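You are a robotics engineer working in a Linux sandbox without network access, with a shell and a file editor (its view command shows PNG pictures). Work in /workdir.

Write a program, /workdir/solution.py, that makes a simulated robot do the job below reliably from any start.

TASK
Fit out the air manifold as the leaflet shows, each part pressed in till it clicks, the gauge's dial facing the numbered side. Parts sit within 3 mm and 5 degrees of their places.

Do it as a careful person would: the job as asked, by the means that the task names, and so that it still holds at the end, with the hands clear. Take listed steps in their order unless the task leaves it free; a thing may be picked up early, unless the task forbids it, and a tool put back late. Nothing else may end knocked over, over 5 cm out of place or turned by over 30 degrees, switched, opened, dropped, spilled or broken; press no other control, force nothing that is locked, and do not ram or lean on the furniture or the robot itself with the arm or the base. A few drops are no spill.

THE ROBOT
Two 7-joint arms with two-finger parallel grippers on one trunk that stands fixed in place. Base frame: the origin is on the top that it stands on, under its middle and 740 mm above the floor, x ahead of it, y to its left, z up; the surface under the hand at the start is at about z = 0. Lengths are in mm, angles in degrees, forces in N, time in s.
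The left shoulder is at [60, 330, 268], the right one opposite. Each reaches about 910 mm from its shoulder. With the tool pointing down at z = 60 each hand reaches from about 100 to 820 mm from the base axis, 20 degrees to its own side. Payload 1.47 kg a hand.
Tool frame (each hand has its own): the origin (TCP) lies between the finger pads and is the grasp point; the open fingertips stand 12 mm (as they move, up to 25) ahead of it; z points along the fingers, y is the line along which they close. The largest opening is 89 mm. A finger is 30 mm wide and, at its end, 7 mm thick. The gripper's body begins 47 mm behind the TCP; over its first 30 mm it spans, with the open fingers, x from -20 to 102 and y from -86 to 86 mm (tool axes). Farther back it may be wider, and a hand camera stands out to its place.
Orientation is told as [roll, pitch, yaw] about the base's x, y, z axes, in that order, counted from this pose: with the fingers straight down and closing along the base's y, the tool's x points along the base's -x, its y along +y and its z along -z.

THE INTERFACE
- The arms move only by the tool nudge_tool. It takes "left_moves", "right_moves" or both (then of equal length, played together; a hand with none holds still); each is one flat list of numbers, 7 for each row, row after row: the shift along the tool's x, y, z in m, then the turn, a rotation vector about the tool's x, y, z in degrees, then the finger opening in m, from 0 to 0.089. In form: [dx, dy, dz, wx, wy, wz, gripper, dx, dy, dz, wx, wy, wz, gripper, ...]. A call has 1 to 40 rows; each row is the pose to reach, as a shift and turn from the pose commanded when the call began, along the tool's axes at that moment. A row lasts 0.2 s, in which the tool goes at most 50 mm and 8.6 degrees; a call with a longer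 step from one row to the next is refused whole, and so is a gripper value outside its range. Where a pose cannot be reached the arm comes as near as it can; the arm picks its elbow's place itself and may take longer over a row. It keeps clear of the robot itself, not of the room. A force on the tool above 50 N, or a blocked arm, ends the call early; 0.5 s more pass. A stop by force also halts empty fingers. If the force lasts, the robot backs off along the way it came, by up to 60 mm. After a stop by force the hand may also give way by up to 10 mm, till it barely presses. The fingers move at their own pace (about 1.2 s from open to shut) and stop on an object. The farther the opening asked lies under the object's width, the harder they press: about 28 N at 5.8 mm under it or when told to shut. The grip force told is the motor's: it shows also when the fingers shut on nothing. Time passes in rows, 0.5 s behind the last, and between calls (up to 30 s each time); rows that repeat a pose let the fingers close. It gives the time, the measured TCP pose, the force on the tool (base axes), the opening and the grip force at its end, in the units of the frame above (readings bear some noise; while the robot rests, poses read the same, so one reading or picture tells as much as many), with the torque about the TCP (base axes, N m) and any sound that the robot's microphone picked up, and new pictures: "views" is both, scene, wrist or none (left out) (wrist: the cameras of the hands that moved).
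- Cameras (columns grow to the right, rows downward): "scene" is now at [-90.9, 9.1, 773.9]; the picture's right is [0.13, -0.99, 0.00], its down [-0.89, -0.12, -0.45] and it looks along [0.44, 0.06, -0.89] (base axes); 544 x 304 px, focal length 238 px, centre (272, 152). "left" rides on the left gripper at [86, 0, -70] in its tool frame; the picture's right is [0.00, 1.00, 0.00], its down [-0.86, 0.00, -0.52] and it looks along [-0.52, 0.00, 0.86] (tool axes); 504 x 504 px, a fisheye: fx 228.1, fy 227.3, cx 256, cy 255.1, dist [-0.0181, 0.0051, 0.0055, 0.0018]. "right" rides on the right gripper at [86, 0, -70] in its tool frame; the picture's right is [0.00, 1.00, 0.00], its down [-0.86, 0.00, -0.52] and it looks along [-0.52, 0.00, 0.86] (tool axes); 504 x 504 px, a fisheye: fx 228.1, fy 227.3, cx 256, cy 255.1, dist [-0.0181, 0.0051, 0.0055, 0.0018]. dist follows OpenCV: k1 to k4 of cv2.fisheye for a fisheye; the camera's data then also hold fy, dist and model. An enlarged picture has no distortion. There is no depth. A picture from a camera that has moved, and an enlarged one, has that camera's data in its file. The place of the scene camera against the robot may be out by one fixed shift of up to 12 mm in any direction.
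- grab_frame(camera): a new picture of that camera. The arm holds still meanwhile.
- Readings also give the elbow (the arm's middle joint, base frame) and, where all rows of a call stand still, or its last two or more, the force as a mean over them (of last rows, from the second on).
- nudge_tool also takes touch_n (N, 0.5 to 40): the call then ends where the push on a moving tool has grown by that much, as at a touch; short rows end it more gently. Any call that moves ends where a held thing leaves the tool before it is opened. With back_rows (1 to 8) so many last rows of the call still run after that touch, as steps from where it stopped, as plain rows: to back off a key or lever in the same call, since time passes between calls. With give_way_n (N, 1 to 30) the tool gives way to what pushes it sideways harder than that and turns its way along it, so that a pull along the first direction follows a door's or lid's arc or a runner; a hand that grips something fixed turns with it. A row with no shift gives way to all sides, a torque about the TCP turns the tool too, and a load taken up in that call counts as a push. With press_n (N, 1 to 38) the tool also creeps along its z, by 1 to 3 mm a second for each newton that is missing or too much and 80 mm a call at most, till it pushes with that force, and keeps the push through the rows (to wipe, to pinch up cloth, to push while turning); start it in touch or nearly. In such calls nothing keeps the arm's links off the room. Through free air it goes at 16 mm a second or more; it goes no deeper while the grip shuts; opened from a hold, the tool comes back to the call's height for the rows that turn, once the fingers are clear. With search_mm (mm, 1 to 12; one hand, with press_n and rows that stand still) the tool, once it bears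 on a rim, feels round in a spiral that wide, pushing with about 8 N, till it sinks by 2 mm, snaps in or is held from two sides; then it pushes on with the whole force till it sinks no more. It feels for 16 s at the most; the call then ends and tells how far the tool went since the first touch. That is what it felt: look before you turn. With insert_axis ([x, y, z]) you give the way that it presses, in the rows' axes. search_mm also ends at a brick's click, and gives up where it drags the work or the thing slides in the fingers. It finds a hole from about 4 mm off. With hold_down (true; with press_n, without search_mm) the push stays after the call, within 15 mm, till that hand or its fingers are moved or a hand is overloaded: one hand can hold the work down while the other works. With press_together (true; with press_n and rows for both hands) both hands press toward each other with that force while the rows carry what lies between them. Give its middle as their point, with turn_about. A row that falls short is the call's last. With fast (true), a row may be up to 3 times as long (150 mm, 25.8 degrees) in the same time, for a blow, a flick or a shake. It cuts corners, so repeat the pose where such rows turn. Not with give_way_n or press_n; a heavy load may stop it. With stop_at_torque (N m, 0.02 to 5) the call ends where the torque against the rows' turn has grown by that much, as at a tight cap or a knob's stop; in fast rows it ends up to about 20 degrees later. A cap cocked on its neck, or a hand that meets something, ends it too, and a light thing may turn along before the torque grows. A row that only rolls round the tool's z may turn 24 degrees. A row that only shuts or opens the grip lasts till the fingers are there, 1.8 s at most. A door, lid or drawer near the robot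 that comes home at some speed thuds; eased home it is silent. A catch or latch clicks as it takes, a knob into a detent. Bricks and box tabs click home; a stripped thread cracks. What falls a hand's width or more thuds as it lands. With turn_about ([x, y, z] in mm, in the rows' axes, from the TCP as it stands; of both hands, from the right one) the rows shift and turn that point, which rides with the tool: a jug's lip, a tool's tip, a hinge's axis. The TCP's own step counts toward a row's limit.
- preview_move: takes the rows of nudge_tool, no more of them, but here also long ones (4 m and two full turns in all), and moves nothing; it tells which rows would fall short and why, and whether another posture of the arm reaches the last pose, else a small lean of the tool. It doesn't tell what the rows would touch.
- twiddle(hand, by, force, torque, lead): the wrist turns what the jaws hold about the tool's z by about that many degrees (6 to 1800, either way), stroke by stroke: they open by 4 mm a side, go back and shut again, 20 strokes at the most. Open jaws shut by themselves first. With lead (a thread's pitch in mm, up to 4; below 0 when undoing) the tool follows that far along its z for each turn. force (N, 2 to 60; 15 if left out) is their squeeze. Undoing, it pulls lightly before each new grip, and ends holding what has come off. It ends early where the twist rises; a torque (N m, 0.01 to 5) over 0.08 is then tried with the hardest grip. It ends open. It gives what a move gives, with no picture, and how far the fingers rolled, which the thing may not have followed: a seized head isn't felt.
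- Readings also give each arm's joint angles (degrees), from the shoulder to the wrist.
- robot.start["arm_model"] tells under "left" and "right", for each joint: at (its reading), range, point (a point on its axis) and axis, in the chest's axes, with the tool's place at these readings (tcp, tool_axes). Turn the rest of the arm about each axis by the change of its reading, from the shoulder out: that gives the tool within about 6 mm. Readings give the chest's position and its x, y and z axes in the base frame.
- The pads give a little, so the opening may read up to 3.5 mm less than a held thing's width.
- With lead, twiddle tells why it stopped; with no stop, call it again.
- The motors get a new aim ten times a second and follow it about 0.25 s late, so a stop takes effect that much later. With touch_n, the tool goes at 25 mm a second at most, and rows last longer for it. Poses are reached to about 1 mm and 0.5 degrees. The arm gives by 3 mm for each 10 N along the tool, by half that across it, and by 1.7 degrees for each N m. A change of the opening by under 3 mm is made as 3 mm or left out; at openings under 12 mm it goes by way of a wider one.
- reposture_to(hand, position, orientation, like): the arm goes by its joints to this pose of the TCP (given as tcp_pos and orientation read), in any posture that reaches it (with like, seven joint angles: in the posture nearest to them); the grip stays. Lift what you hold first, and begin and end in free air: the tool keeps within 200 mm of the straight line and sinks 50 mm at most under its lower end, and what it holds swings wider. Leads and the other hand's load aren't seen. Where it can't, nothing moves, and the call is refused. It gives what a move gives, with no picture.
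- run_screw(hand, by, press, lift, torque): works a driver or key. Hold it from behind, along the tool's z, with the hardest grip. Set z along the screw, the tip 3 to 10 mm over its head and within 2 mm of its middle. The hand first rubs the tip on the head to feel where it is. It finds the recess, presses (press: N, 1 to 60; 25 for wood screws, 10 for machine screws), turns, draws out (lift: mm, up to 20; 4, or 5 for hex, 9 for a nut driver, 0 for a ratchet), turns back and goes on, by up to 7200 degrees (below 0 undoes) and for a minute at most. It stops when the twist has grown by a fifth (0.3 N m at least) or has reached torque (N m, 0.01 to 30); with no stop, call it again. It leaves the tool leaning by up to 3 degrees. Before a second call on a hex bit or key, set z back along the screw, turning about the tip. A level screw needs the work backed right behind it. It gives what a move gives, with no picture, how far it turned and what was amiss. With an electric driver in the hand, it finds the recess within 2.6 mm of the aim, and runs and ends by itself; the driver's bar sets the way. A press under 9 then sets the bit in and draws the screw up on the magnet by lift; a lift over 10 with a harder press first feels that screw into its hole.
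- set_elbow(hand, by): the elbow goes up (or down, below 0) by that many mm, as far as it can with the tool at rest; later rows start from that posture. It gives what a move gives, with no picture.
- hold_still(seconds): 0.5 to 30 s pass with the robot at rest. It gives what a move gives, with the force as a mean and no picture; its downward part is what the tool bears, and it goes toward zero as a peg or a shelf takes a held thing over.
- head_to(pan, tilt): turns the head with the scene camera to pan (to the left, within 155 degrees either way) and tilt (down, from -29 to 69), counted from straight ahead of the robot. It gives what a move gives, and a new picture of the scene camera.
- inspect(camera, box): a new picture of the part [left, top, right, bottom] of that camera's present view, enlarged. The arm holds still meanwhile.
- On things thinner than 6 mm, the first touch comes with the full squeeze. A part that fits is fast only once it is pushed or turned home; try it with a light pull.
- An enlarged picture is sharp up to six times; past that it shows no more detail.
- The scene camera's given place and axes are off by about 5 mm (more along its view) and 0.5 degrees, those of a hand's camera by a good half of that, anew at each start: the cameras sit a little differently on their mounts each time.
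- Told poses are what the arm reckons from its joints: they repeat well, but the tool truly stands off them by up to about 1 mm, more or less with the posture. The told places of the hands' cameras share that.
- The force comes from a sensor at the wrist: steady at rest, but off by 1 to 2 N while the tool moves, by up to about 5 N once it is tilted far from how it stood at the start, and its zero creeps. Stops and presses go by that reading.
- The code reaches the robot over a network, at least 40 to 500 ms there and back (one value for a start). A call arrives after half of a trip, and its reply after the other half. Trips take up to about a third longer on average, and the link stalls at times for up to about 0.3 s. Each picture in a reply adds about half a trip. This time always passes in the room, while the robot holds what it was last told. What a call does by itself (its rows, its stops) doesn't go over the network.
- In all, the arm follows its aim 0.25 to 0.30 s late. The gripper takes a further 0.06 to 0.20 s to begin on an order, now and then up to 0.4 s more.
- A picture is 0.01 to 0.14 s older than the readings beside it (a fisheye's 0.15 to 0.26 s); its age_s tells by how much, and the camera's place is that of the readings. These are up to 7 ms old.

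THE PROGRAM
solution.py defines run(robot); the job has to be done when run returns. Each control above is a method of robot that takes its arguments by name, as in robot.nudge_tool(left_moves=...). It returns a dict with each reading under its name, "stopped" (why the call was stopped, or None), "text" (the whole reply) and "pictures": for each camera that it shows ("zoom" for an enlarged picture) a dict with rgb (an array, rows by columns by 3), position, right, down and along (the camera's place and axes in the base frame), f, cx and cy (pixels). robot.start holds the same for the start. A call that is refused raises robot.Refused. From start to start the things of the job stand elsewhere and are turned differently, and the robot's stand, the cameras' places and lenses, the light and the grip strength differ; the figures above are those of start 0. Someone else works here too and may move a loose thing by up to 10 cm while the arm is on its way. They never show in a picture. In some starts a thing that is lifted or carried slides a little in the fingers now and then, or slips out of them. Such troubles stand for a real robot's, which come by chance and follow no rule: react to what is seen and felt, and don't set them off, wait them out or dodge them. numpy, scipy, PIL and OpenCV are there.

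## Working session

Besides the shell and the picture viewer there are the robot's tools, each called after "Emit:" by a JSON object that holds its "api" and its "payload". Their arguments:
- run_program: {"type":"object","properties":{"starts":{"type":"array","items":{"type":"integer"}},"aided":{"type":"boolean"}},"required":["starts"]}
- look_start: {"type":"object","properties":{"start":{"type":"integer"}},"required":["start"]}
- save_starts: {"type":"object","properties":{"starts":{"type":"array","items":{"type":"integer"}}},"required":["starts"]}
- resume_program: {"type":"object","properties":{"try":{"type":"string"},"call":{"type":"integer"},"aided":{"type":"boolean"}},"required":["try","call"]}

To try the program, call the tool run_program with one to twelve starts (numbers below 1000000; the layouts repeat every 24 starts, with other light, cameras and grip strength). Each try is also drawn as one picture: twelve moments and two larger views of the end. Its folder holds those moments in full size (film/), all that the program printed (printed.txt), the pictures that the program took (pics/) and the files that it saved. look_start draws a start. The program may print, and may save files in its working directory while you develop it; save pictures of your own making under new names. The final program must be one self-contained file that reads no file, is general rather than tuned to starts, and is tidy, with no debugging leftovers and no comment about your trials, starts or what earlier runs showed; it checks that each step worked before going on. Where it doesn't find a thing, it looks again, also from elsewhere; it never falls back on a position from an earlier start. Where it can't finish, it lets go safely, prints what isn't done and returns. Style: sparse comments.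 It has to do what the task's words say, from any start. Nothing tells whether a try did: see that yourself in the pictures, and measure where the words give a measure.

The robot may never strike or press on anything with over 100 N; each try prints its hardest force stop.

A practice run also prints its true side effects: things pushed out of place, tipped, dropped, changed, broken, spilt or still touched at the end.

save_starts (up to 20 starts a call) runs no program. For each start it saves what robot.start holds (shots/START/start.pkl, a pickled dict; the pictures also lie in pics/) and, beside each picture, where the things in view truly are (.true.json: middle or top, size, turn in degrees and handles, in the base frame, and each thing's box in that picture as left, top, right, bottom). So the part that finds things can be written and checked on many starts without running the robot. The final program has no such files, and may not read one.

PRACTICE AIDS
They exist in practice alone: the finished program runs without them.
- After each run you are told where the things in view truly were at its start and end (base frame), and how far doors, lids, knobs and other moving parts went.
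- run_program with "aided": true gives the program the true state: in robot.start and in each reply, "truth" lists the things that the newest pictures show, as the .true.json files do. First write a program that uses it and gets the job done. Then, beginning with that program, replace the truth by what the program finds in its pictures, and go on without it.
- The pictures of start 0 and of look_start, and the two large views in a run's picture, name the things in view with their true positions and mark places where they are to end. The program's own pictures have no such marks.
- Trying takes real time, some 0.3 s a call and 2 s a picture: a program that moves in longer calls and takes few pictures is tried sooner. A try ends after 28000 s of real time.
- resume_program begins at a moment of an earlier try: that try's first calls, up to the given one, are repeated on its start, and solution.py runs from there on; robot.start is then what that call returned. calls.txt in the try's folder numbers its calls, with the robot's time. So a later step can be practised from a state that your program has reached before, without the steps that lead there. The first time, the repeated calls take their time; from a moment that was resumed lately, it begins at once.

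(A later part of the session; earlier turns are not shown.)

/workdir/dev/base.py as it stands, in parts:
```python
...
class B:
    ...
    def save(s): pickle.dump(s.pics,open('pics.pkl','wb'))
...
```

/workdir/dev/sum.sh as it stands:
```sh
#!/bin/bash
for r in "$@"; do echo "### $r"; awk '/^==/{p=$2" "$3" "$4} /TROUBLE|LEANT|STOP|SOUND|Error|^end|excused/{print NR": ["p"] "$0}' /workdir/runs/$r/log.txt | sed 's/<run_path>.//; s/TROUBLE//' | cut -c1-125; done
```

Emit:
{"api": "run_program", "payload": {"starts": [55,59], "aided": true}}

```text
start 55: the program ran to its end; ended at 656 s after 329 calls; force stops 0; side effects: none; picture: runs/051_start55/film.png
truly, at the start (base frame, mm): red manifold block middle [311.0, 73.0, 19.0], turned -92.0 degrees; large brass cartridge middle [158.0, 244.0, 12.0], turned -4.0 degrees; blue release collet middle [415.0, 163.0, 9.0], turned -65.0 degrees; large brass cartridge middle [289.0, 373.0, 12.0], turned 7.0 degrees; blue release collet middle [420.0, 236.0, 9.0], turned -5.0 degrees; small brass cartridge middle [92.0, 114.0, 12.0], turned -129.0 degrees; orange release collet middle [155.0, 182.0, 9.0], turned 150.0 degrees; large brass cartridge middle [96.0, 207.0, 12.0], turned 62.0 degrees; blue release collet middle [221.0, -241.0, 9.0], turned 6.0 degrees; small brass cartridge middle [499.0, 346.0, 12.0], turned 132.0 degrees; push-in hose tail middle [314.0, -233.0, 9.0], turned -25.0 degrees; push-in hose tail middle [148.0, 58.0, 9.0], turned -145.0 degrees; yellow blanking stopper middle [141.0, -18.0, 10.0], turned 80.0 degrees; sintered bronze silencer middle [396.0, 84.0, 8.0], turned 84.0 degrees; black pressure gauge middle [414.0, 18.0, 10.0], turned -98.0 degrees; air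 manifold leaflet middle [584.0, 64.0, 133.0], turned -94.0 degrees
truly, at the end (base frame, mm): red manifold block middle [311.0, 73.0, 19.0], turned -92.0 degrees; large brass cartridge middle [158.0, 244.0, 12.0], turned -4.0 degrees; blue release collet middle [415.0, 163.0, 9.0], turned -65.0 degrees; large brass cartridge middle [289.0, 373.0, 12.0], turned 7.0 degrees; blue release collet middle [420.0, 236.0, 9.0], turned -5.0 degrees; small brass cartridge middle [311.0, 70.0, 36.0], turned -162.0 degrees; orange release collet middle [311.0, 70.0, 47.0], turned 53.0 degrees; large brass cartridge middle [96.0, 207.0, 12.0], turned 62.0 degrees; small brass cartridge middle [148.0, -95.0, 11.0], turned -33.0 degrees; push-in hose tail middle [314.0, -233.0, 9.0], turned -25.0 degrees; push-in hose tail middle [148.0, 58.0, 9.0], turned -145.0 degrees; yellow blanking stopper middle [141.0, -18.0, 10.0], turned 80.0 degrees; sintered bronze silencer middle [396.0, 84.0, 8.0], turned 84.0 degrees; black pressure gauge middle [311.0, 70.0, 69.0], turned -93.0 degrees; amber clear cover middle [226.0, -535.0, 32.0], turned -90.0 degrees; black plunger switch middle [220.0, 543.0, 23.0], turned -91.0 degrees
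Not done: the large cartridge in port 1.
Not done: the large cartridge in port 2.
Not done: the large cartridge in port 4.
Not done: the small cartridge in port 5.
Not done: the blue collet in port 1.
Not done: the blue collet in port 2.
Not done: the blue collet in port 4.
Not done: the orange collet in port 5.
Not done: the hose tail in port 1.
Not done: the stopper in port 2.
Not done: the hose tail in port 4.
Not done: the silencer in port 5.

start 59: the program ran to its end; ended at 633 s after 286 calls; force stops 0; side effects: none; picture: runs/051_start59/film.png
truly, at the start (base frame, mm): red manifold block middle [320.0, 384.0, 19.0], turned -88.0 degrees; large brass cartridge middle [143.0, 626.0, 12.0], turned -138.0 degrees; blue release collet middle [72.0, 429.0, 9.0], turned 42.0 degrees; large brass cartridge middle [170.0, 573.0, 12.0], turned -171.0 degrees; blue release collet middle [124.0, 106.0, 9.0], turned -113.0 degrees; small brass cartridge middle [429.0, 563.0, 12.0], turned 18.0 degrees; orange release collet middle [451.0, 227.0, 9.0], turned 44.0 degrees; large brass cartridge middle [446.0, 380.0, 12.0], turned -110.0 degrees; blue release collet middle [176.0, 107.0, 9.0], turned -47.0 degrees; small brass cartridge middle [448.0, 617.0, 12.0], turned 57.0 degrees; orange release collet middle [131.0, 410.0, 9.0], turned 55.0 degrees; push-in hose tail middle [363.0, 260.0, 9.0], turned 64.0 degrees; push-in hose tail middle [404.0, 437.0, 9.0], turned -95.0 degrees; yellow blanking stopper middle [166.0, 198.0, 10.0], turned -105.0 degrees; sintered bronze silencer middle [400.0, 337.0, 8.0], turned 2.0 degrees; black pressure gauge middle [96.0, 191.0, 10.0], turned -30.0 degrees
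truly, at the end (base frame, mm): red manifold block middle [316.0, 384.0, 19.0], turned -88.0 degrees; large brass cartridge middle [143.0, 626.0, 12.0], turned -138.0 degrees; blue release collet middle [72.0, 429.0, 9.0], turned 42.0 degrees; large brass cartridge middle [170.0, 573.0, 12.0], turned -171.0 degrees; blue release collet middle [124.0, 106.0, 9.0], turned -113.0 degrees; small brass cartridge middle [316.0, 381.0, 36.0], turned -103.0 degrees; orange release collet middle [316.0, 381.0, 47.0], turned 28.0 degrees; large brass cartridge middle [446.0, 380.0, 12.0], turned -110.0 degrees; blue release collet middle [176.0, 107.0, 9.0], turned -47.0 degrees; small brass cartridge middle [448.0, 617.0, 12.0], turned 57.0 degrees; orange release collet middle [131.0, 410.0, 9.0], turned 55.0 degrees; push-in hose tail middle [363.0, 260.0, 9.0], turned 64.0 degrees; push-in hose tail middle [404.0, 437.0, 9.0], turned -95.0 degrees; yellow blanking stopper middle [166.0, 198.0, 10.0], turned -105.0 degrees; sintered bronze silencer middle [400.0, 337.0, 8.0], turned 2.0 degrees; black pressure gauge middle [316.0, 381.0, 69.0], turned -88.0 degrees
Not done: the large cartridge in port 1.
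Not done: the large cartridge in port 2.
Not done: the large cartridge in port 4.
Not done: the small cartridge in port 5.
Not done: the blue collet in port 1.
Not done: the blue collet in port 2.
Not done: the blue collet in port 4.
Not done: the orange collet in port 5.
Not done: the hose tail in port 1.
Not done: the stopper in port 2.
Not done: the hose tail in port 4.
Not done: the silencer in port 5.
```

```bash
cd /workdir && dev/sum.sh 051_start55 051_start59; python3 dev/final.py | grep -v "unused local"; cp solution.py /tmp/final_052.py; rm -rf /tmp/src_052; cp -r src /tmp/src_052; diff /tmp/final_047.py solution.py
```

```text
### 051_start55
18: []    excused: Refusal: reposture_to was refused: it found no way there; nothing moved
38: [small cartridge 3]  the small cartridge slipped out of the left hand 
42: [small cartridge 3]    excused: Refusal: reposture_to was refused: it found no way there; nothing moved
59: [small cartridge 3]  something is in the way at port 3 
72: [small cartridge 3]  the small cartridge is not where it was seen 
118: [gauge 3 532]    excused: Refusal: reposture_to was refused: it found no way there; nothing moved
142: [gauge 3 532]  the gauge slipped out of the right hand 
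147: [gauge 3 532]    excused: Trouble: the arm did not get where it was sent
148: [gauge 3 532] end 671 655.5 329
### 051_start59
36: [small cartridge 3]  the small cartridge slipped out of the left hand 
127: [gauge 3 509]  the gauge slipped out of the left hand 
131: [gauge 3 509] end 624 632.9 286
unused globals {'run'}
stored only []
unused methods []
blank runs 0 lines 2269
970a971
>         self.number = 1  # the port that is being worked on
1035a1037,1039
>         if kind.length > 30:  # seen end on, a long part cannot be told from an empty collet
>             parts = [part for part in parts
>                      if abs(part.T[:3, 2] @ unit(view.eye - part.middle())) < 0.93 or self.stands_in_port(part)]
1040,1043c1044,1046
<     def stands_in_port(self, part, number):
<         T = inverse(self.port(number, 0)) @ part.T
<         facing = part.kind is not GAUGE or angle(T[:3, 0], EX) < 4
<         return facing and angle(T[:3, 2], EZ) < 7 and norm(apply(T, part.kind.middle)[:2]) < 3.5
---
>     def stands_in_port(self, part):
>         T = inverse(self.port(self.number, 0)) @ part.T
>         return angle(T[:3, 2], EZ) < 7 and norm(apply(T, part.kind.middle)[:2]) < 3.5
1069a1073,1078
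>     def news(self, parts):
>         """Whether any of these sightings is a sure one, at a place where no part was known."""
>         known = [part.middle() for part in self.loose if part.score > part.kind.sure]
>         return any(part.score > part.kind.sure + 0.05 + 0.08 * self.misses(part)
>                    and all(norm(part.middle() - p) > 20 for p in known) for part in parts)
> 
1767a1777
>         by_block = near is not None and wanted is not GAUGE and room.off_block(near) < 80
1776c1786
<             if place is places[0] and near is not None and room.off_block(near) < 80:
---
>             if by_block and place is places[0] and not room.news(found):
1778c1788
<             known = [part.middle() for part in room.loose if part.score > part.kind.sure]
---
>             shown = room.news(found)
1783,1784c1793
<             elif any(part.score > part.kind.sure + 0.05 + 0.08 * room.misses(part)
<                      and all(norm(part.middle() - p) > 20 for p in known) for part in found):
---
>             elif shown:
1871c1880
<         if part.on_block and not self.jammed and self.room.stands_in_port(part, number):
---
>         if part.on_block and not self.jammed and self.room.stands_in_port(part):
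2171a2181
>         self.room.loose = [part for part in self.room.loose if not part.on_block or part.doubts + len(part.spoiled) < 3]
2203c2213
<         trouble, self.bad_holds = None, []
---
>         trouble, self.bad_holds, self.jammed, self.room.number = None, [], False, number
2223a2234,2236
>         if isinstance(trouble, Lost) and kind is GAUGE and not self.jammed and not self.busy.load:
>             # From above the dial hides the stem, so only a touch tells whether it has slid into its port.
>             self.placed |= norm((trouble.place - self.room.port(self.room.number, 0)[:3, 3])[:2]) < 4
```

Emit:
{"api": "run_program", "payload": {"starts": [84,61,86,63,88,65]}}

```text
start 84: the program ran to its end; ended at 1325 s after 721 calls; force stops 0; side effects: none; picture: runs/052_start84/film.png
truly, at the start (base frame, mm): red manifold block middle [305.0, 89.0, 19.0], turned -92.0 degrees; large brass cartridge middle [230.0, 247.0, 18.0], turned -152.0 degrees; blue release collet middle [174.0, 0.0, 9.0], turned 21.0 degrees; large brass cartridge middle [99.0, 167.0, 12.0], turned -169.0 degrees; blue release collet middle [120.0, -58.0, 9.0], turned -78.0 degrees; small brass cartridge middle [445.0, 280.0, 12.0], turned -37.0 degrees; orange release collet middle [396.0, 85.0, 9.0], turned -115.0 degrees; large brass cartridge middle [123.0, 250.0, 12.0], turned 23.0 degrees; blue release collet middle [143.0, 88.0, 9.0], turned -100.0 degrees; small brass cartridge middle [422.0, 342.0, 12.0], turned -9.0 degrees; orange release collet middle [495.0, -244.0, 9.0], turned 103.0 degrees; push-in hose tail middle [281.0, -49.0, 9.0], turned -103.0 degrees; push-in hose tail middle [113.0, -116.0, 9.0], turned -63.0 degrees;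 yellow blanking stopper middle [151.0, 179.0, 10.0], turned -102.0 degrees; sintered bronze silencer middle [415.0, 35.0, 8.0], turned 75.0 degrees; black pressure gauge middle [419.0, -46.0, 10.0], turned -173.0 degrees
truly, at the end (base frame, mm): red manifold block middle [305.0, 89.0, 19.0], turned -92.0 degrees; large brass cartridge middle [307.0, 167.0, 36.0], turned -170.0 degrees; large brass cartridge middle [306.0, 127.0, 36.0], turned 113.0 degrees; blue release collet middle [307.0, 167.0, 47.0], turned -4.0 degrees; small brass cartridge middle [302.0, 7.0, 36.0], turned -70.0 degrees; orange release collet middle [302.0, 7.0, 47.0], turned -41.0 degrees; large brass cartridge middle [304.0, 47.0, 36.0], turned 66.0 degrees; blue release collet middle [304.0, 47.0, 47.0], turned -147.0 degrees; small brass cartridge middle [305.0, 87.0, 36.0], turned -55.0 degrees; orange release collet middle [305.0, 87.0, 47.0], turned 132.0 degrees; push-in hose tail middle [307.0, 167.0, 58.0], turned 146.0 degrees; push-in hose tail middle [304.0, 47.0, 58.0], turned -164.0 degrees; yellow blanking stopper middle [306.0, 127.0, 53.0], turned -173.0 degrees; sintered bronze silencer middle [302.0, 7.0, 57.0], turned 88.0 degrees; black pressure gauge middle [305.0, 87.0, 69.0], turned -92.0 degrees; black plunger switch middle [220.0, 543.0, 23.0], turned -91.0 degrees

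start 61: the program ran to its end; ended at 1302 s after 786 calls; force stops 0; side effects: none; picture: runs/052_start61/film.png
truly, at the start (base frame, mm): red manifold block middle [325.0, 178.0, 19.0], turned -90.0 degrees; large brass cartridge middle [422.0, 253.0, 12.0], turned -171.0 degrees; blue release collet middle [228.0, 65.0, 9.0], turned -13.0 degrees; large brass cartridge middle [103.0, 221.0, 12.0], turned 130.0 degrees; blue release collet middle [423.0, 194.0, 9.0], turned -124.0 degrees; small brass cartridge middle [450.0, 398.0, 12.0], turned 69.0 degrees; orange release collet middle [173.0, 281.0, 9.0], turned -130.0 degrees; large brass cartridge middle [413.0, 314.0, 12.0], turned -13.0 degrees; blue release collet middle [108.0, -20.0, 9.0], turned 169.0 degrees; small brass cartridge middle [170.0, 455.0, 12.0], turned -97.0 degrees; orange release collet middle [335.0, -121.0, 9.0], turned -175.0 degrees; push-in hose tail middle [113.0, 151.0, 9.0], turned -46.0 degrees; push-in hose tail middle [227.0, -147.0, 9.0], turned -136.0 degrees; yellow blanking stopper middle [156.0, 169.0, 10.0], turned 173.0 degrees; sintered bronze silencer middle [410.0, 126.0, 8.0], turned 57.0 degrees; black pressure gauge middle [142.0, 66.0, 10.0], turned 132.0 degrees
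truly, at the end (base frame, mm): red manifold block middle [325.0, 178.0, 19.0], turned -90.0 degrees; large brass cartridge middle [325.0, 215.0, 36.0], turned 114.0 degrees; blue release collet middle [325.0, 215.0, 47.0], turned -13.0 degrees; large brass cartridge middle [325.0, 255.0, 36.0], turned -35.0 degrees; blue release collet middle [325.0, 255.0, 47.0], turned 145.0 degrees; small brass cartridge middle [325.0, 175.0, 36.0], turned -21.0 degrees; orange release collet middle [325.0, 175.0, 47.0], turned -143.0 degrees; large brass cartridge middle [325.0, 135.0, 36.0], turned -103.0 degrees; blue release collet middle [325.0, 135.0, 47.0], turned 171.0 degrees; small brass cartridge middle [325.0, 95.0, 36.0], turned -7.0 degrees; orange release collet middle [325.0, 95.0, 47.0], turned -173.0 degrees; push-in hose tail middle [325.0, 135.0, 58.0], turned 176.0 degrees; push-in hose tail middle [325.0, 255.0, 58.0], turned 168.0 degrees; yellow blanking stopper middle [325.0, 215.0, 53.0], turned -180.0 degrees; sintered bronze silencer middle [325.0, 95.0, 57.0], turned 180.0 degrees; black pressure gauge middle [325.0, 175.0, 69.0], turned -90.0 degrees

start 86: the program ran to its end; ended at 1414 s after 813 calls; force stops 0; side effects: none; picture: runs/052_start86/film.png
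truly, at the start (base frame, mm): red manifold block middle [304.0, 86.0, 19.0], turned -89.0 degrees; large brass cartridge middle [132.0, 159.0, 12.0], turned 103.0 degrees; blue release collet middle [186.0, 81.0, 9.0], turned -87.0 degrees; large brass cartridge middle [156.0, 222.0, 12.0], turned 90.0 degrees; blue release collet middle [97.0, 3.0, 9.0], turned -103.0 degrees; small brass cartridge middle [388.0, 178.0, 12.0], turned -158.0 degrees; large brass cartridge middle [242.0, 373.0, 12.0], turned -165.0 degrees; blue release collet middle [262.0, -229.0, 9.0], turned 178.0 degrees; small brass cartridge middle [228.0, 248.0, 18.0], turned 17.0 degrees; orange release collet middle [439.0, -116.0, 9.0], turned 92.0 degrees; push-in hose tail middle [124.0, 57.0, 9.0], turned 86.0 degrees; push-in hose tail middle [411.0, -26.0, 9.0], turned 148.0 degrees; yellow blanking stopper middle [452.0, 99.0, 10.0], turned -104.0 degrees; sintered bronze silencer middle [56.0, 237.0, 8.0], turned 112.0 degrees; black pressure gauge middle [129.0, -80.0, 10.0], turned -30.0 degrees; tall brass pillar middle [400.0, 543.0, 64.0], turned 20.0 degrees
truly, at the end (base frame, mm): red manifold block middle [304.0, 86.0, 19.0], turned -89.0 degrees; large brass cartridge middle [304.0, 124.0, 36.0], turned 28.0 degrees; blue release collet middle [304.0, 124.0, 47.0], turned -174.0 degrees; large brass cartridge middle [305.0, 44.0, 36.0], turned 16.0 degrees; blue release collet middle [305.0, 44.0, 47.0], turned -86.0 degrees; small brass cartridge middle [304.0, 84.0, 36.0], turned 128.0 degrees; orange release collet middle [306.0, 4.0, 47.0], turned -83.0 degrees; large brass cartridge middle [303.0, 164.0, 36.0], turned 122.0 degrees; small brass cartridge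 middle [306.0, 4.0, 36.0], turned 33.0 degrees; orange release collet middle [304.0, 84.0, 47.0], turned 2.0 degrees; push-in hose tail middle [305.0, 44.0, 58.0], turned 169.0 degrees; push-in hose tail middle [303.0, 164.0, 58.0], turned 168.0 degrees; yellow blanking stopper middle [304.0, 124.0, 53.0], turned 180.0 degrees; sintered bronze silencer middle [306.0, 4.0, 57.0], turned 91.0 degrees; black pressure gauge middle [304.0, 84.0, 69.0], turned -89.0 degrees; amber clear cover middle [226.0, -535.0, 32.0], turned -90.0 degrees

start 63: the program ran to its end; ended at 1395 s after 778 calls; force stops 0; side effects: none; picture: runs/052_start63/film.png
truly, at the start (base frame, mm): red manifold block middle [319.0, 184.0, 19.0], turned -95.0 degrees; large brass cartridge middle [410.0, 112.0, 12.0], turned 23.0 degrees; blue release collet middle [399.0, 286.0, 9.0], turned 179.0 degrees; large brass cartridge middle [334.0, 472.0, 12.0], turned -57.0 degrees; blue release collet middle [234.0, 256.0, 10.0], turned -104.0 degrees; orange release collet middle [409.0, 197.0, 9.0], turned 146.0 degrees; large brass cartridge middle [410.0, 440.0, 12.0], turned 41.0 degrees; blue release collet middle [439.0, -114.0, 9.0], turned 86.0 degrees; small brass cartridge middle [147.0, 143.0, 12.0], turned 98.0 degrees; orange release collet middle [228.0, -141.0, 9.0], turned -168.0 degrees; push-in hose tail middle [154.0, 86.0, 9.0], turned -151.0 degrees; push-in hose tail middle [307.0, 45.0, 9.0], turned -110.0 degrees; yellow blanking stopper middle [117.0, -26.0, 10.0], turned -134.0 degrees; sintered bronze silencer middle [426.0, 367.0, 8.0], turned -170.0 degrees; black pressure gauge middle [430.0, 12.0, 10.0], turned -11.0 degrees; air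 manifold leaflet middle [585.0, 210.0, 133.0], turned -94.0 degrees
truly, at the end (base frame, mm): red manifold block middle [318.0, 185.0, 19.0], turned -94.0 degrees; large brass cartridge middle [321.0, 222.0, 36.0], turned 112.0 degrees; blue release collet middle [321.0, 222.0, 47.0], turned -109.0 degrees; large brass cartridge middle [315.0, 142.0, 36.0], turned -58.0 degrees; blue release collet middle [315.0, 142.0, 47.0], turned -150.0 degrees; orange release collet middle [318.0, 182.0, 47.0], turned 110.0 degrees; large brass cartridge middle [324.0, 262.0, 36.0], turned -54.0 degrees; blue release collet middle [324.0, 262.0, 47.0], turned 168.0 degrees; small brass cartridge middle [318.0, 182.0, 36.0], turned 3.0 degrees; push-in hose tail middle [315.0, 142.0, 58.0], turned -172.0 degrees; push-in hose tail middle [324.0, 262.0, 58.0], turned 161.0 degrees; yellow blanking stopper middle [321.0, 222.0, 53.0], turned 175.0 degrees; sintered bronze silencer middle [312.0, 103.0, 57.0], turned 86.0 degrees; black pressure gauge middle [318.0, 182.0, 69.0], turned -94.0 degrees; amber clear cover middle [226.0, -435.0, 32.0], turned -90.0 degrees; green kit board middle [226.0, -435.0, 11.0], turned -90.0 degrees

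start 88: the program ran to its end; ended at 1396 s after 767 calls; force stops 0; side effects: none; picture: runs/052_start88/film.png
truly, at the start (base frame, mm): red manifold block middle [314.0, 66.0, 19.0], turned -95.0 degrees; large brass cartridge middle [70.0, 64.0, 12.0], turned -144.0 degrees; blue release collet middle [225.0, 75.0, 16.0], turned 85.0 degrees; large brass cartridge middle [128.0, 132.0, 12.0], turned 83.0 degrees; blue release collet middle [219.0, -30.0, 9.0], turned 128.0 degrees; small brass cartridge middle [88.0, 243.0, 12.0], turned -72.0 degrees; orange release collet middle [251.0, -248.0, 9.0], turned -58.0 degrees; large brass cartridge middle [82.0, 198.0, 12.0], turned -92.0 degrees; blue release collet middle [113.0, -154.0, 9.0], turned -45.0 degrees; small brass cartridge middle [152.0, 180.0, 12.0], turned -93.0 degrees; orange release collet middle [313.0, -223.0, 9.0], turned 129.0 degrees; push-in hose tail middle [147.0, -57.0, 9.0], turned 153.0 degrees; push-in hose tail middle [132.0, 71.0, 9.0], turned 132.0 degrees; yellow blanking stopper middle [431.0, 14.0, 10.0], turned 75.0 degrees; sintered bronze silencer middle [272.0, 202.0, 8.0], turned -92.0 degrees; black pressure gauge middle [428.0, 126.0, 10.0], turned -34.0 degrees
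truly, at the end (base frame, mm): red manifold block middle [313.0, 66.0, 19.0], turned -96.0 degrees; large brass cartridge middle [309.0, 24.0, 36.0], turned 105.0 degrees; blue release collet middle [316.0, 104.0, 47.0], turned 97.0 degrees; large brass cartridge middle [316.0, 104.0, 36.0], turned 107.0 degrees; blue release collet middle [320.0, 143.0, 47.0], turned -59.0 degrees; small brass cartridge middle [313.0, 64.0, 36.0], turned 131.0 degrees; orange release collet middle [313.0, 64.0, 47.0], turned 29.0 degrees; large brass cartridge middle [320.0, 143.0, 36.0], turned 112.0 degrees; blue release collet middle [309.0, 24.0, 47.0], turned 10.0 degrees; small brass cartridge middle [305.0, -16.0, 36.0], turned -160.0 degrees; orange release collet middle [305.0, -16.0, 47.0], turned 108.0 degrees; push-in hose tail middle [309.0, 24.0, 58.0], turned 149.0 degrees; push-in hose tail middle [320.0, 143.0, 58.0], turned 149.0 degrees; yellow blanking stopper middle [316.0, 104.0, 53.0], turned 175.0 degrees; sintered bronze silencer middle [305.0, -16.0, 57.0], turned 175.0 degrees; black pressure gauge middle [313.0, 64.0, 69.0], turned -95.0 degrees

start 65: the program ran to its end; ended at 1369 s after 799 calls; force stops 0; side effects: none; picture: runs/052_start65/film.png
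truly, at the start (base frame, mm): red manifold block middle [309.0, 75.0, 19.0], turned -92.0 degrees; large brass cartridge middle [120.0, 125.0, 12.0], turned -56.0 degrees; blue release collet middle [76.0, 43.0, 9.0], turned 36.0 degrees; large brass cartridge middle [137.0, 220.0, 12.0], turned -139.0 degrees; blue release collet middle [173.0, 94.0, 9.0], turned -137.0 degrees; small brass cartridge middle [428.0, 215.0, 12.0], turned -69.0 degrees; orange release collet middle [389.0, 35.0, 9.0], turned -119.0 degrees; large brass cartridge middle [427.0, 93.0, 12.0], turned -180.0 degrees; blue release collet middle [425.0, -35.0, 9.0], turned 94.0 degrees; small brass cartridge middle [396.0, 320.0, 12.0], turned -76.0 degrees; orange release collet middle [381.0, 104.0, 9.0], turned 73.0 degrees; push-in hose tail middle [138.0, 50.0, 9.0], turned 62.0 degrees; push-in hose tail middle [102.0, -211.0, 9.0], turned 46.0 degrees; yellow blanking stopper middle [417.0, -180.0, 10.0], turned -162.0 degrees; sintered bronze silencer middle [153.0, 295.0, 8.0], turned -178.0 degrees; black pressure gauge middle [140.0, -136.0, 10.0], turned 31.0 degrees
truly, at the end (base frame, mm): red manifold block middle [309.0, 75.0, 19.0], turned -92.0 degrees; large brass cartridge middle [311.0, 112.0, 36.0], turned -118.0 degrees; blue release collet middle [308.0, 32.0, 47.0], turned -74.0 degrees; large brass cartridge middle [308.0, 32.0, 36.0], turned -38.0 degrees; blue release collet middle [311.0, 112.0, 47.0], turned 160.0 degrees; small brass cartridge middle [306.0, -8.0, 36.0], turned -54.0 degrees; orange release collet middle [306.0, -8.0, 47.0], turned -136.0 degrees; large brass cartridge middle [312.0, 152.0, 36.0], turned 118.0 degrees; blue release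 collet middle [312.0, 152.0, 47.0], turned 2.0 degrees; small brass cartridge middle [309.0, 72.0, 36.0], turned -48.0 degrees; orange release collet middle [309.0, 72.0, 47.0], turned 159.0 degrees; push-in hose tail middle [308.0, 32.0, 58.0], turned 146.0 degrees; push-in hose tail middle [312.0, 152.0, 58.0], turned 160.0 degrees; yellow blanking stopper middle [311.0, 112.0, 53.0], turned 179.0 degrees; sintered bronze silencer middle [306.0, -8.0, 57.0], turned -1.0 degrees; black pressure gauge middle [309.0, 72.0, 69.0], turned -92.0 degrees
```

```bash
cd /workdir; cmp solution.py /tmp/final_052.py && echo same; ls runs | tail -12; ls runs/052_start84 runs/052_start84/film; ls runs/052_start84/pics | tail -12
```

```text
same
049_start58
049_start59
050_start55
050_start59
051_start55
051_start59
052_start61
052_start63
052_start65
052_start84
052_start86
052_start88
runs/052_start84:
calls.txt
film
film.png
pics
printed.txt
solution.py

runs/052_start84/film:
00_0s.png
01_37s.png
02_77s.png
03_148s.png
04_224s.png
05_310s.png
06_446s.png
07_619s.png
08_852s.png
09_995s.png
10_1164s.png
11_1325s.png
730_zoom.json
730_zoom.png
734_zoom.json
734_zoom.png
739_zoom.json
739_zoom.png
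753_zoom.json
753_zoom.png
754_zoom.json
754_zoom.png
763_zoom.json
763_zoom.png
```

```bash
cd /workdir; python3 -c "
from PIL import Image
import glob
ims=[]
for s in (84,86,63):
    f=sorted(glob.glob(f'runs/052_start{s}/film/*'))[-1]
    im=Image.open(f); print(f,im.size)
    print(sorted(glob.glob(f'runs/052_start{s}/pics/*.png'))[-8:])
print(Image.open('runs/052_start84/film.png').size)
"
```

```text
runs/052_start84/film/11_1325s.png (640, 400)
['runs/052_start84/pics/719_zoom.png', 'runs/052_start84/pics/725_zoom.png', 'runs/052_start84/pics/730_zoom.png', 'runs/052_start84/pics/734_zoom.png', 'runs/052_start84/pics/739_zoom.png', 'runs/052_start84/pics/753_zoom.png', 'runs/052_start84/pics/754_zoom.png', 'runs/052_start84/pics/763_zoom.png']
runs/052_start86/film/11_1414s.png (640, 400)
['runs/052_start86/pics/814_zoom.png', 'runs/052_start86/pics/816_zoom.png', 'runs/052_start86/pics/821_zoom.png', 'runs/052_start86/pics/826_zoom.png', 'runs/052_start86/pics/828_zoom.png', 'runs/052_start86/pics/833_zoom.png', 'runs/052_start86/pics/846_zoom.png', 'runs/052_start86/pics/847_zoom.png']
runs/052_start63/film/11_1395s.png (640, 400)
['runs/052_start63/pics/764_zoom.png', 'runs/052_start63/pics/781_zoom.png', 'runs/052_start63/pics/786_zoom.png', 'runs/052_start63/pics/792_zoom.png', 'runs/052_start63/pics/795_zoom.png', 'runs/052_start63/pics/801_zoom.png', 'runs/052_start63/pics/814_zoom.png', 'runs/052_start63/pics/815_zoom.png']
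(1280, 1000)
```

View /workdir/runs/052_start84/film.png

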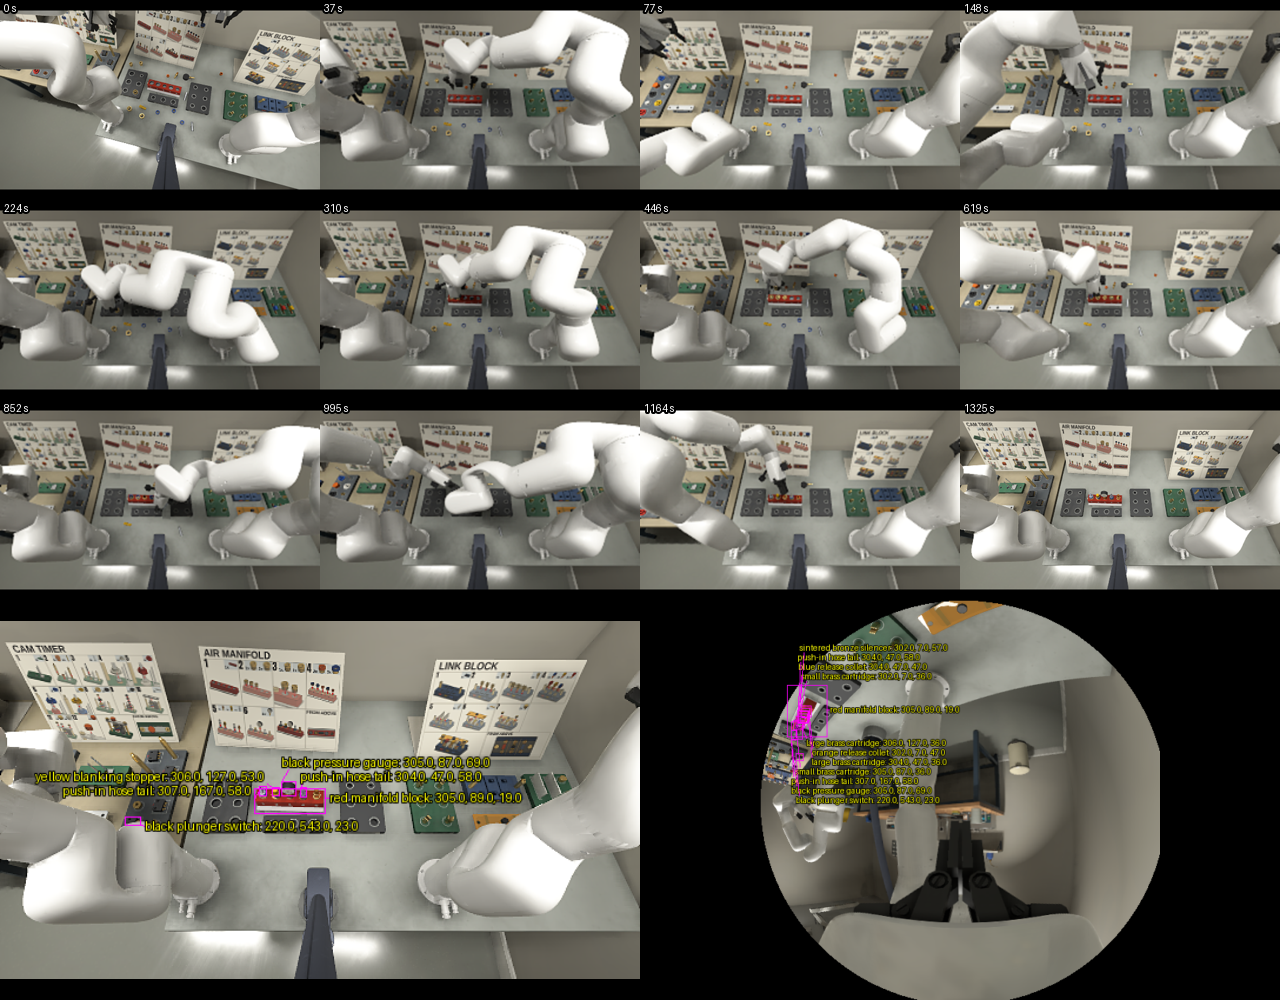

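```bash
cd /workdir; python3 -c "
from PIL import Image
import glob
W=Image.new('RGB',(4*450,3*450))
for r,s in enumerate((84,86,63)):
    fs=sorted(glob.glob(f'runs/052_start{s}/pics/*.png'))[-4:]
    for c,f in enumerate(fs):
        im=Image.open(f).convert('RGB'); im.thumbnail((450,450)); W.paste(im,(c*450,r*450))
W.save('/tmp/b.png')
"
```

```text
(no output)
```

View /tmp/b.png

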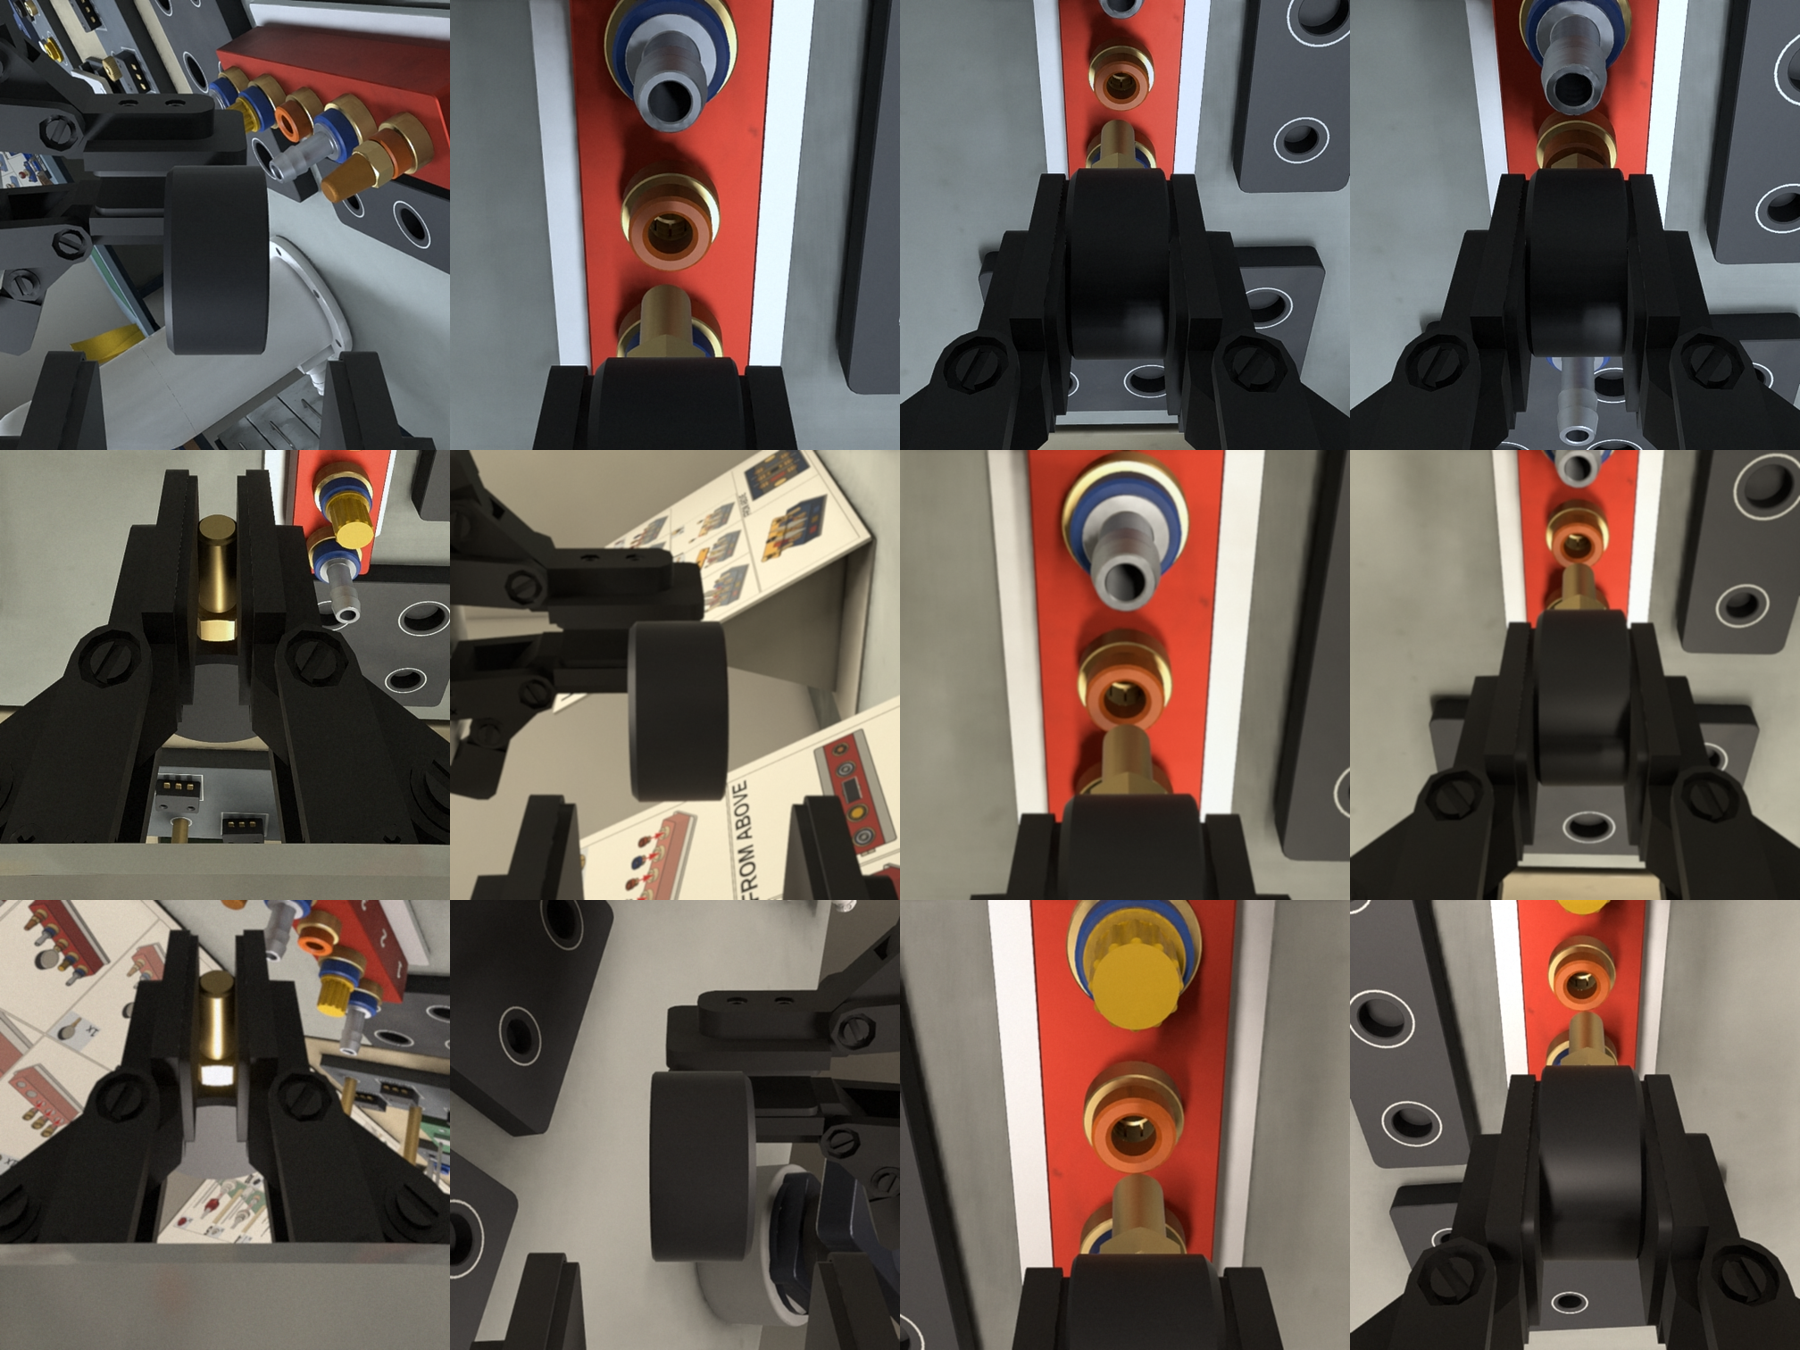

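```bash
cd /workdir; python3 -c "
from PIL import Image
import glob
W=Image.new('RGB',(4*400,3*400))
fs=sorted(glob.glob(f'runs/052_start63/pics/*.png'))[-17:-5]
print(fs)
for i,f in enumerate(fs):
    im=Image.open(f).convert('RGB'); im.thumbnail((400,400)); W.paste(im,((i%4)*400,(i//4)*400))
W.save('/tmp/b.png')
"
```

```text
['runs/052_start63/pics/702_zoom.png', 'runs/052_start63/pics/713_zoom.png', 'runs/052_start63/pics/714_zoom.png', 'runs/052_start63/pics/731_zoom.png', 'runs/052_start63/pics/736_zoom.png', 'runs/052_start63/pics/741_zoom.png', 'runs/052_start63/pics/744_zoom.png', 'runs/052_start63/pics/751_zoom.png', 'runs/052_start63/pics/763_zoom.png', 'runs/052_start63/pics/764_zoom.png', 'runs/052_start63/pics/781_zoom.png', 'runs/052_start63/pics/786_zoom.png']
```

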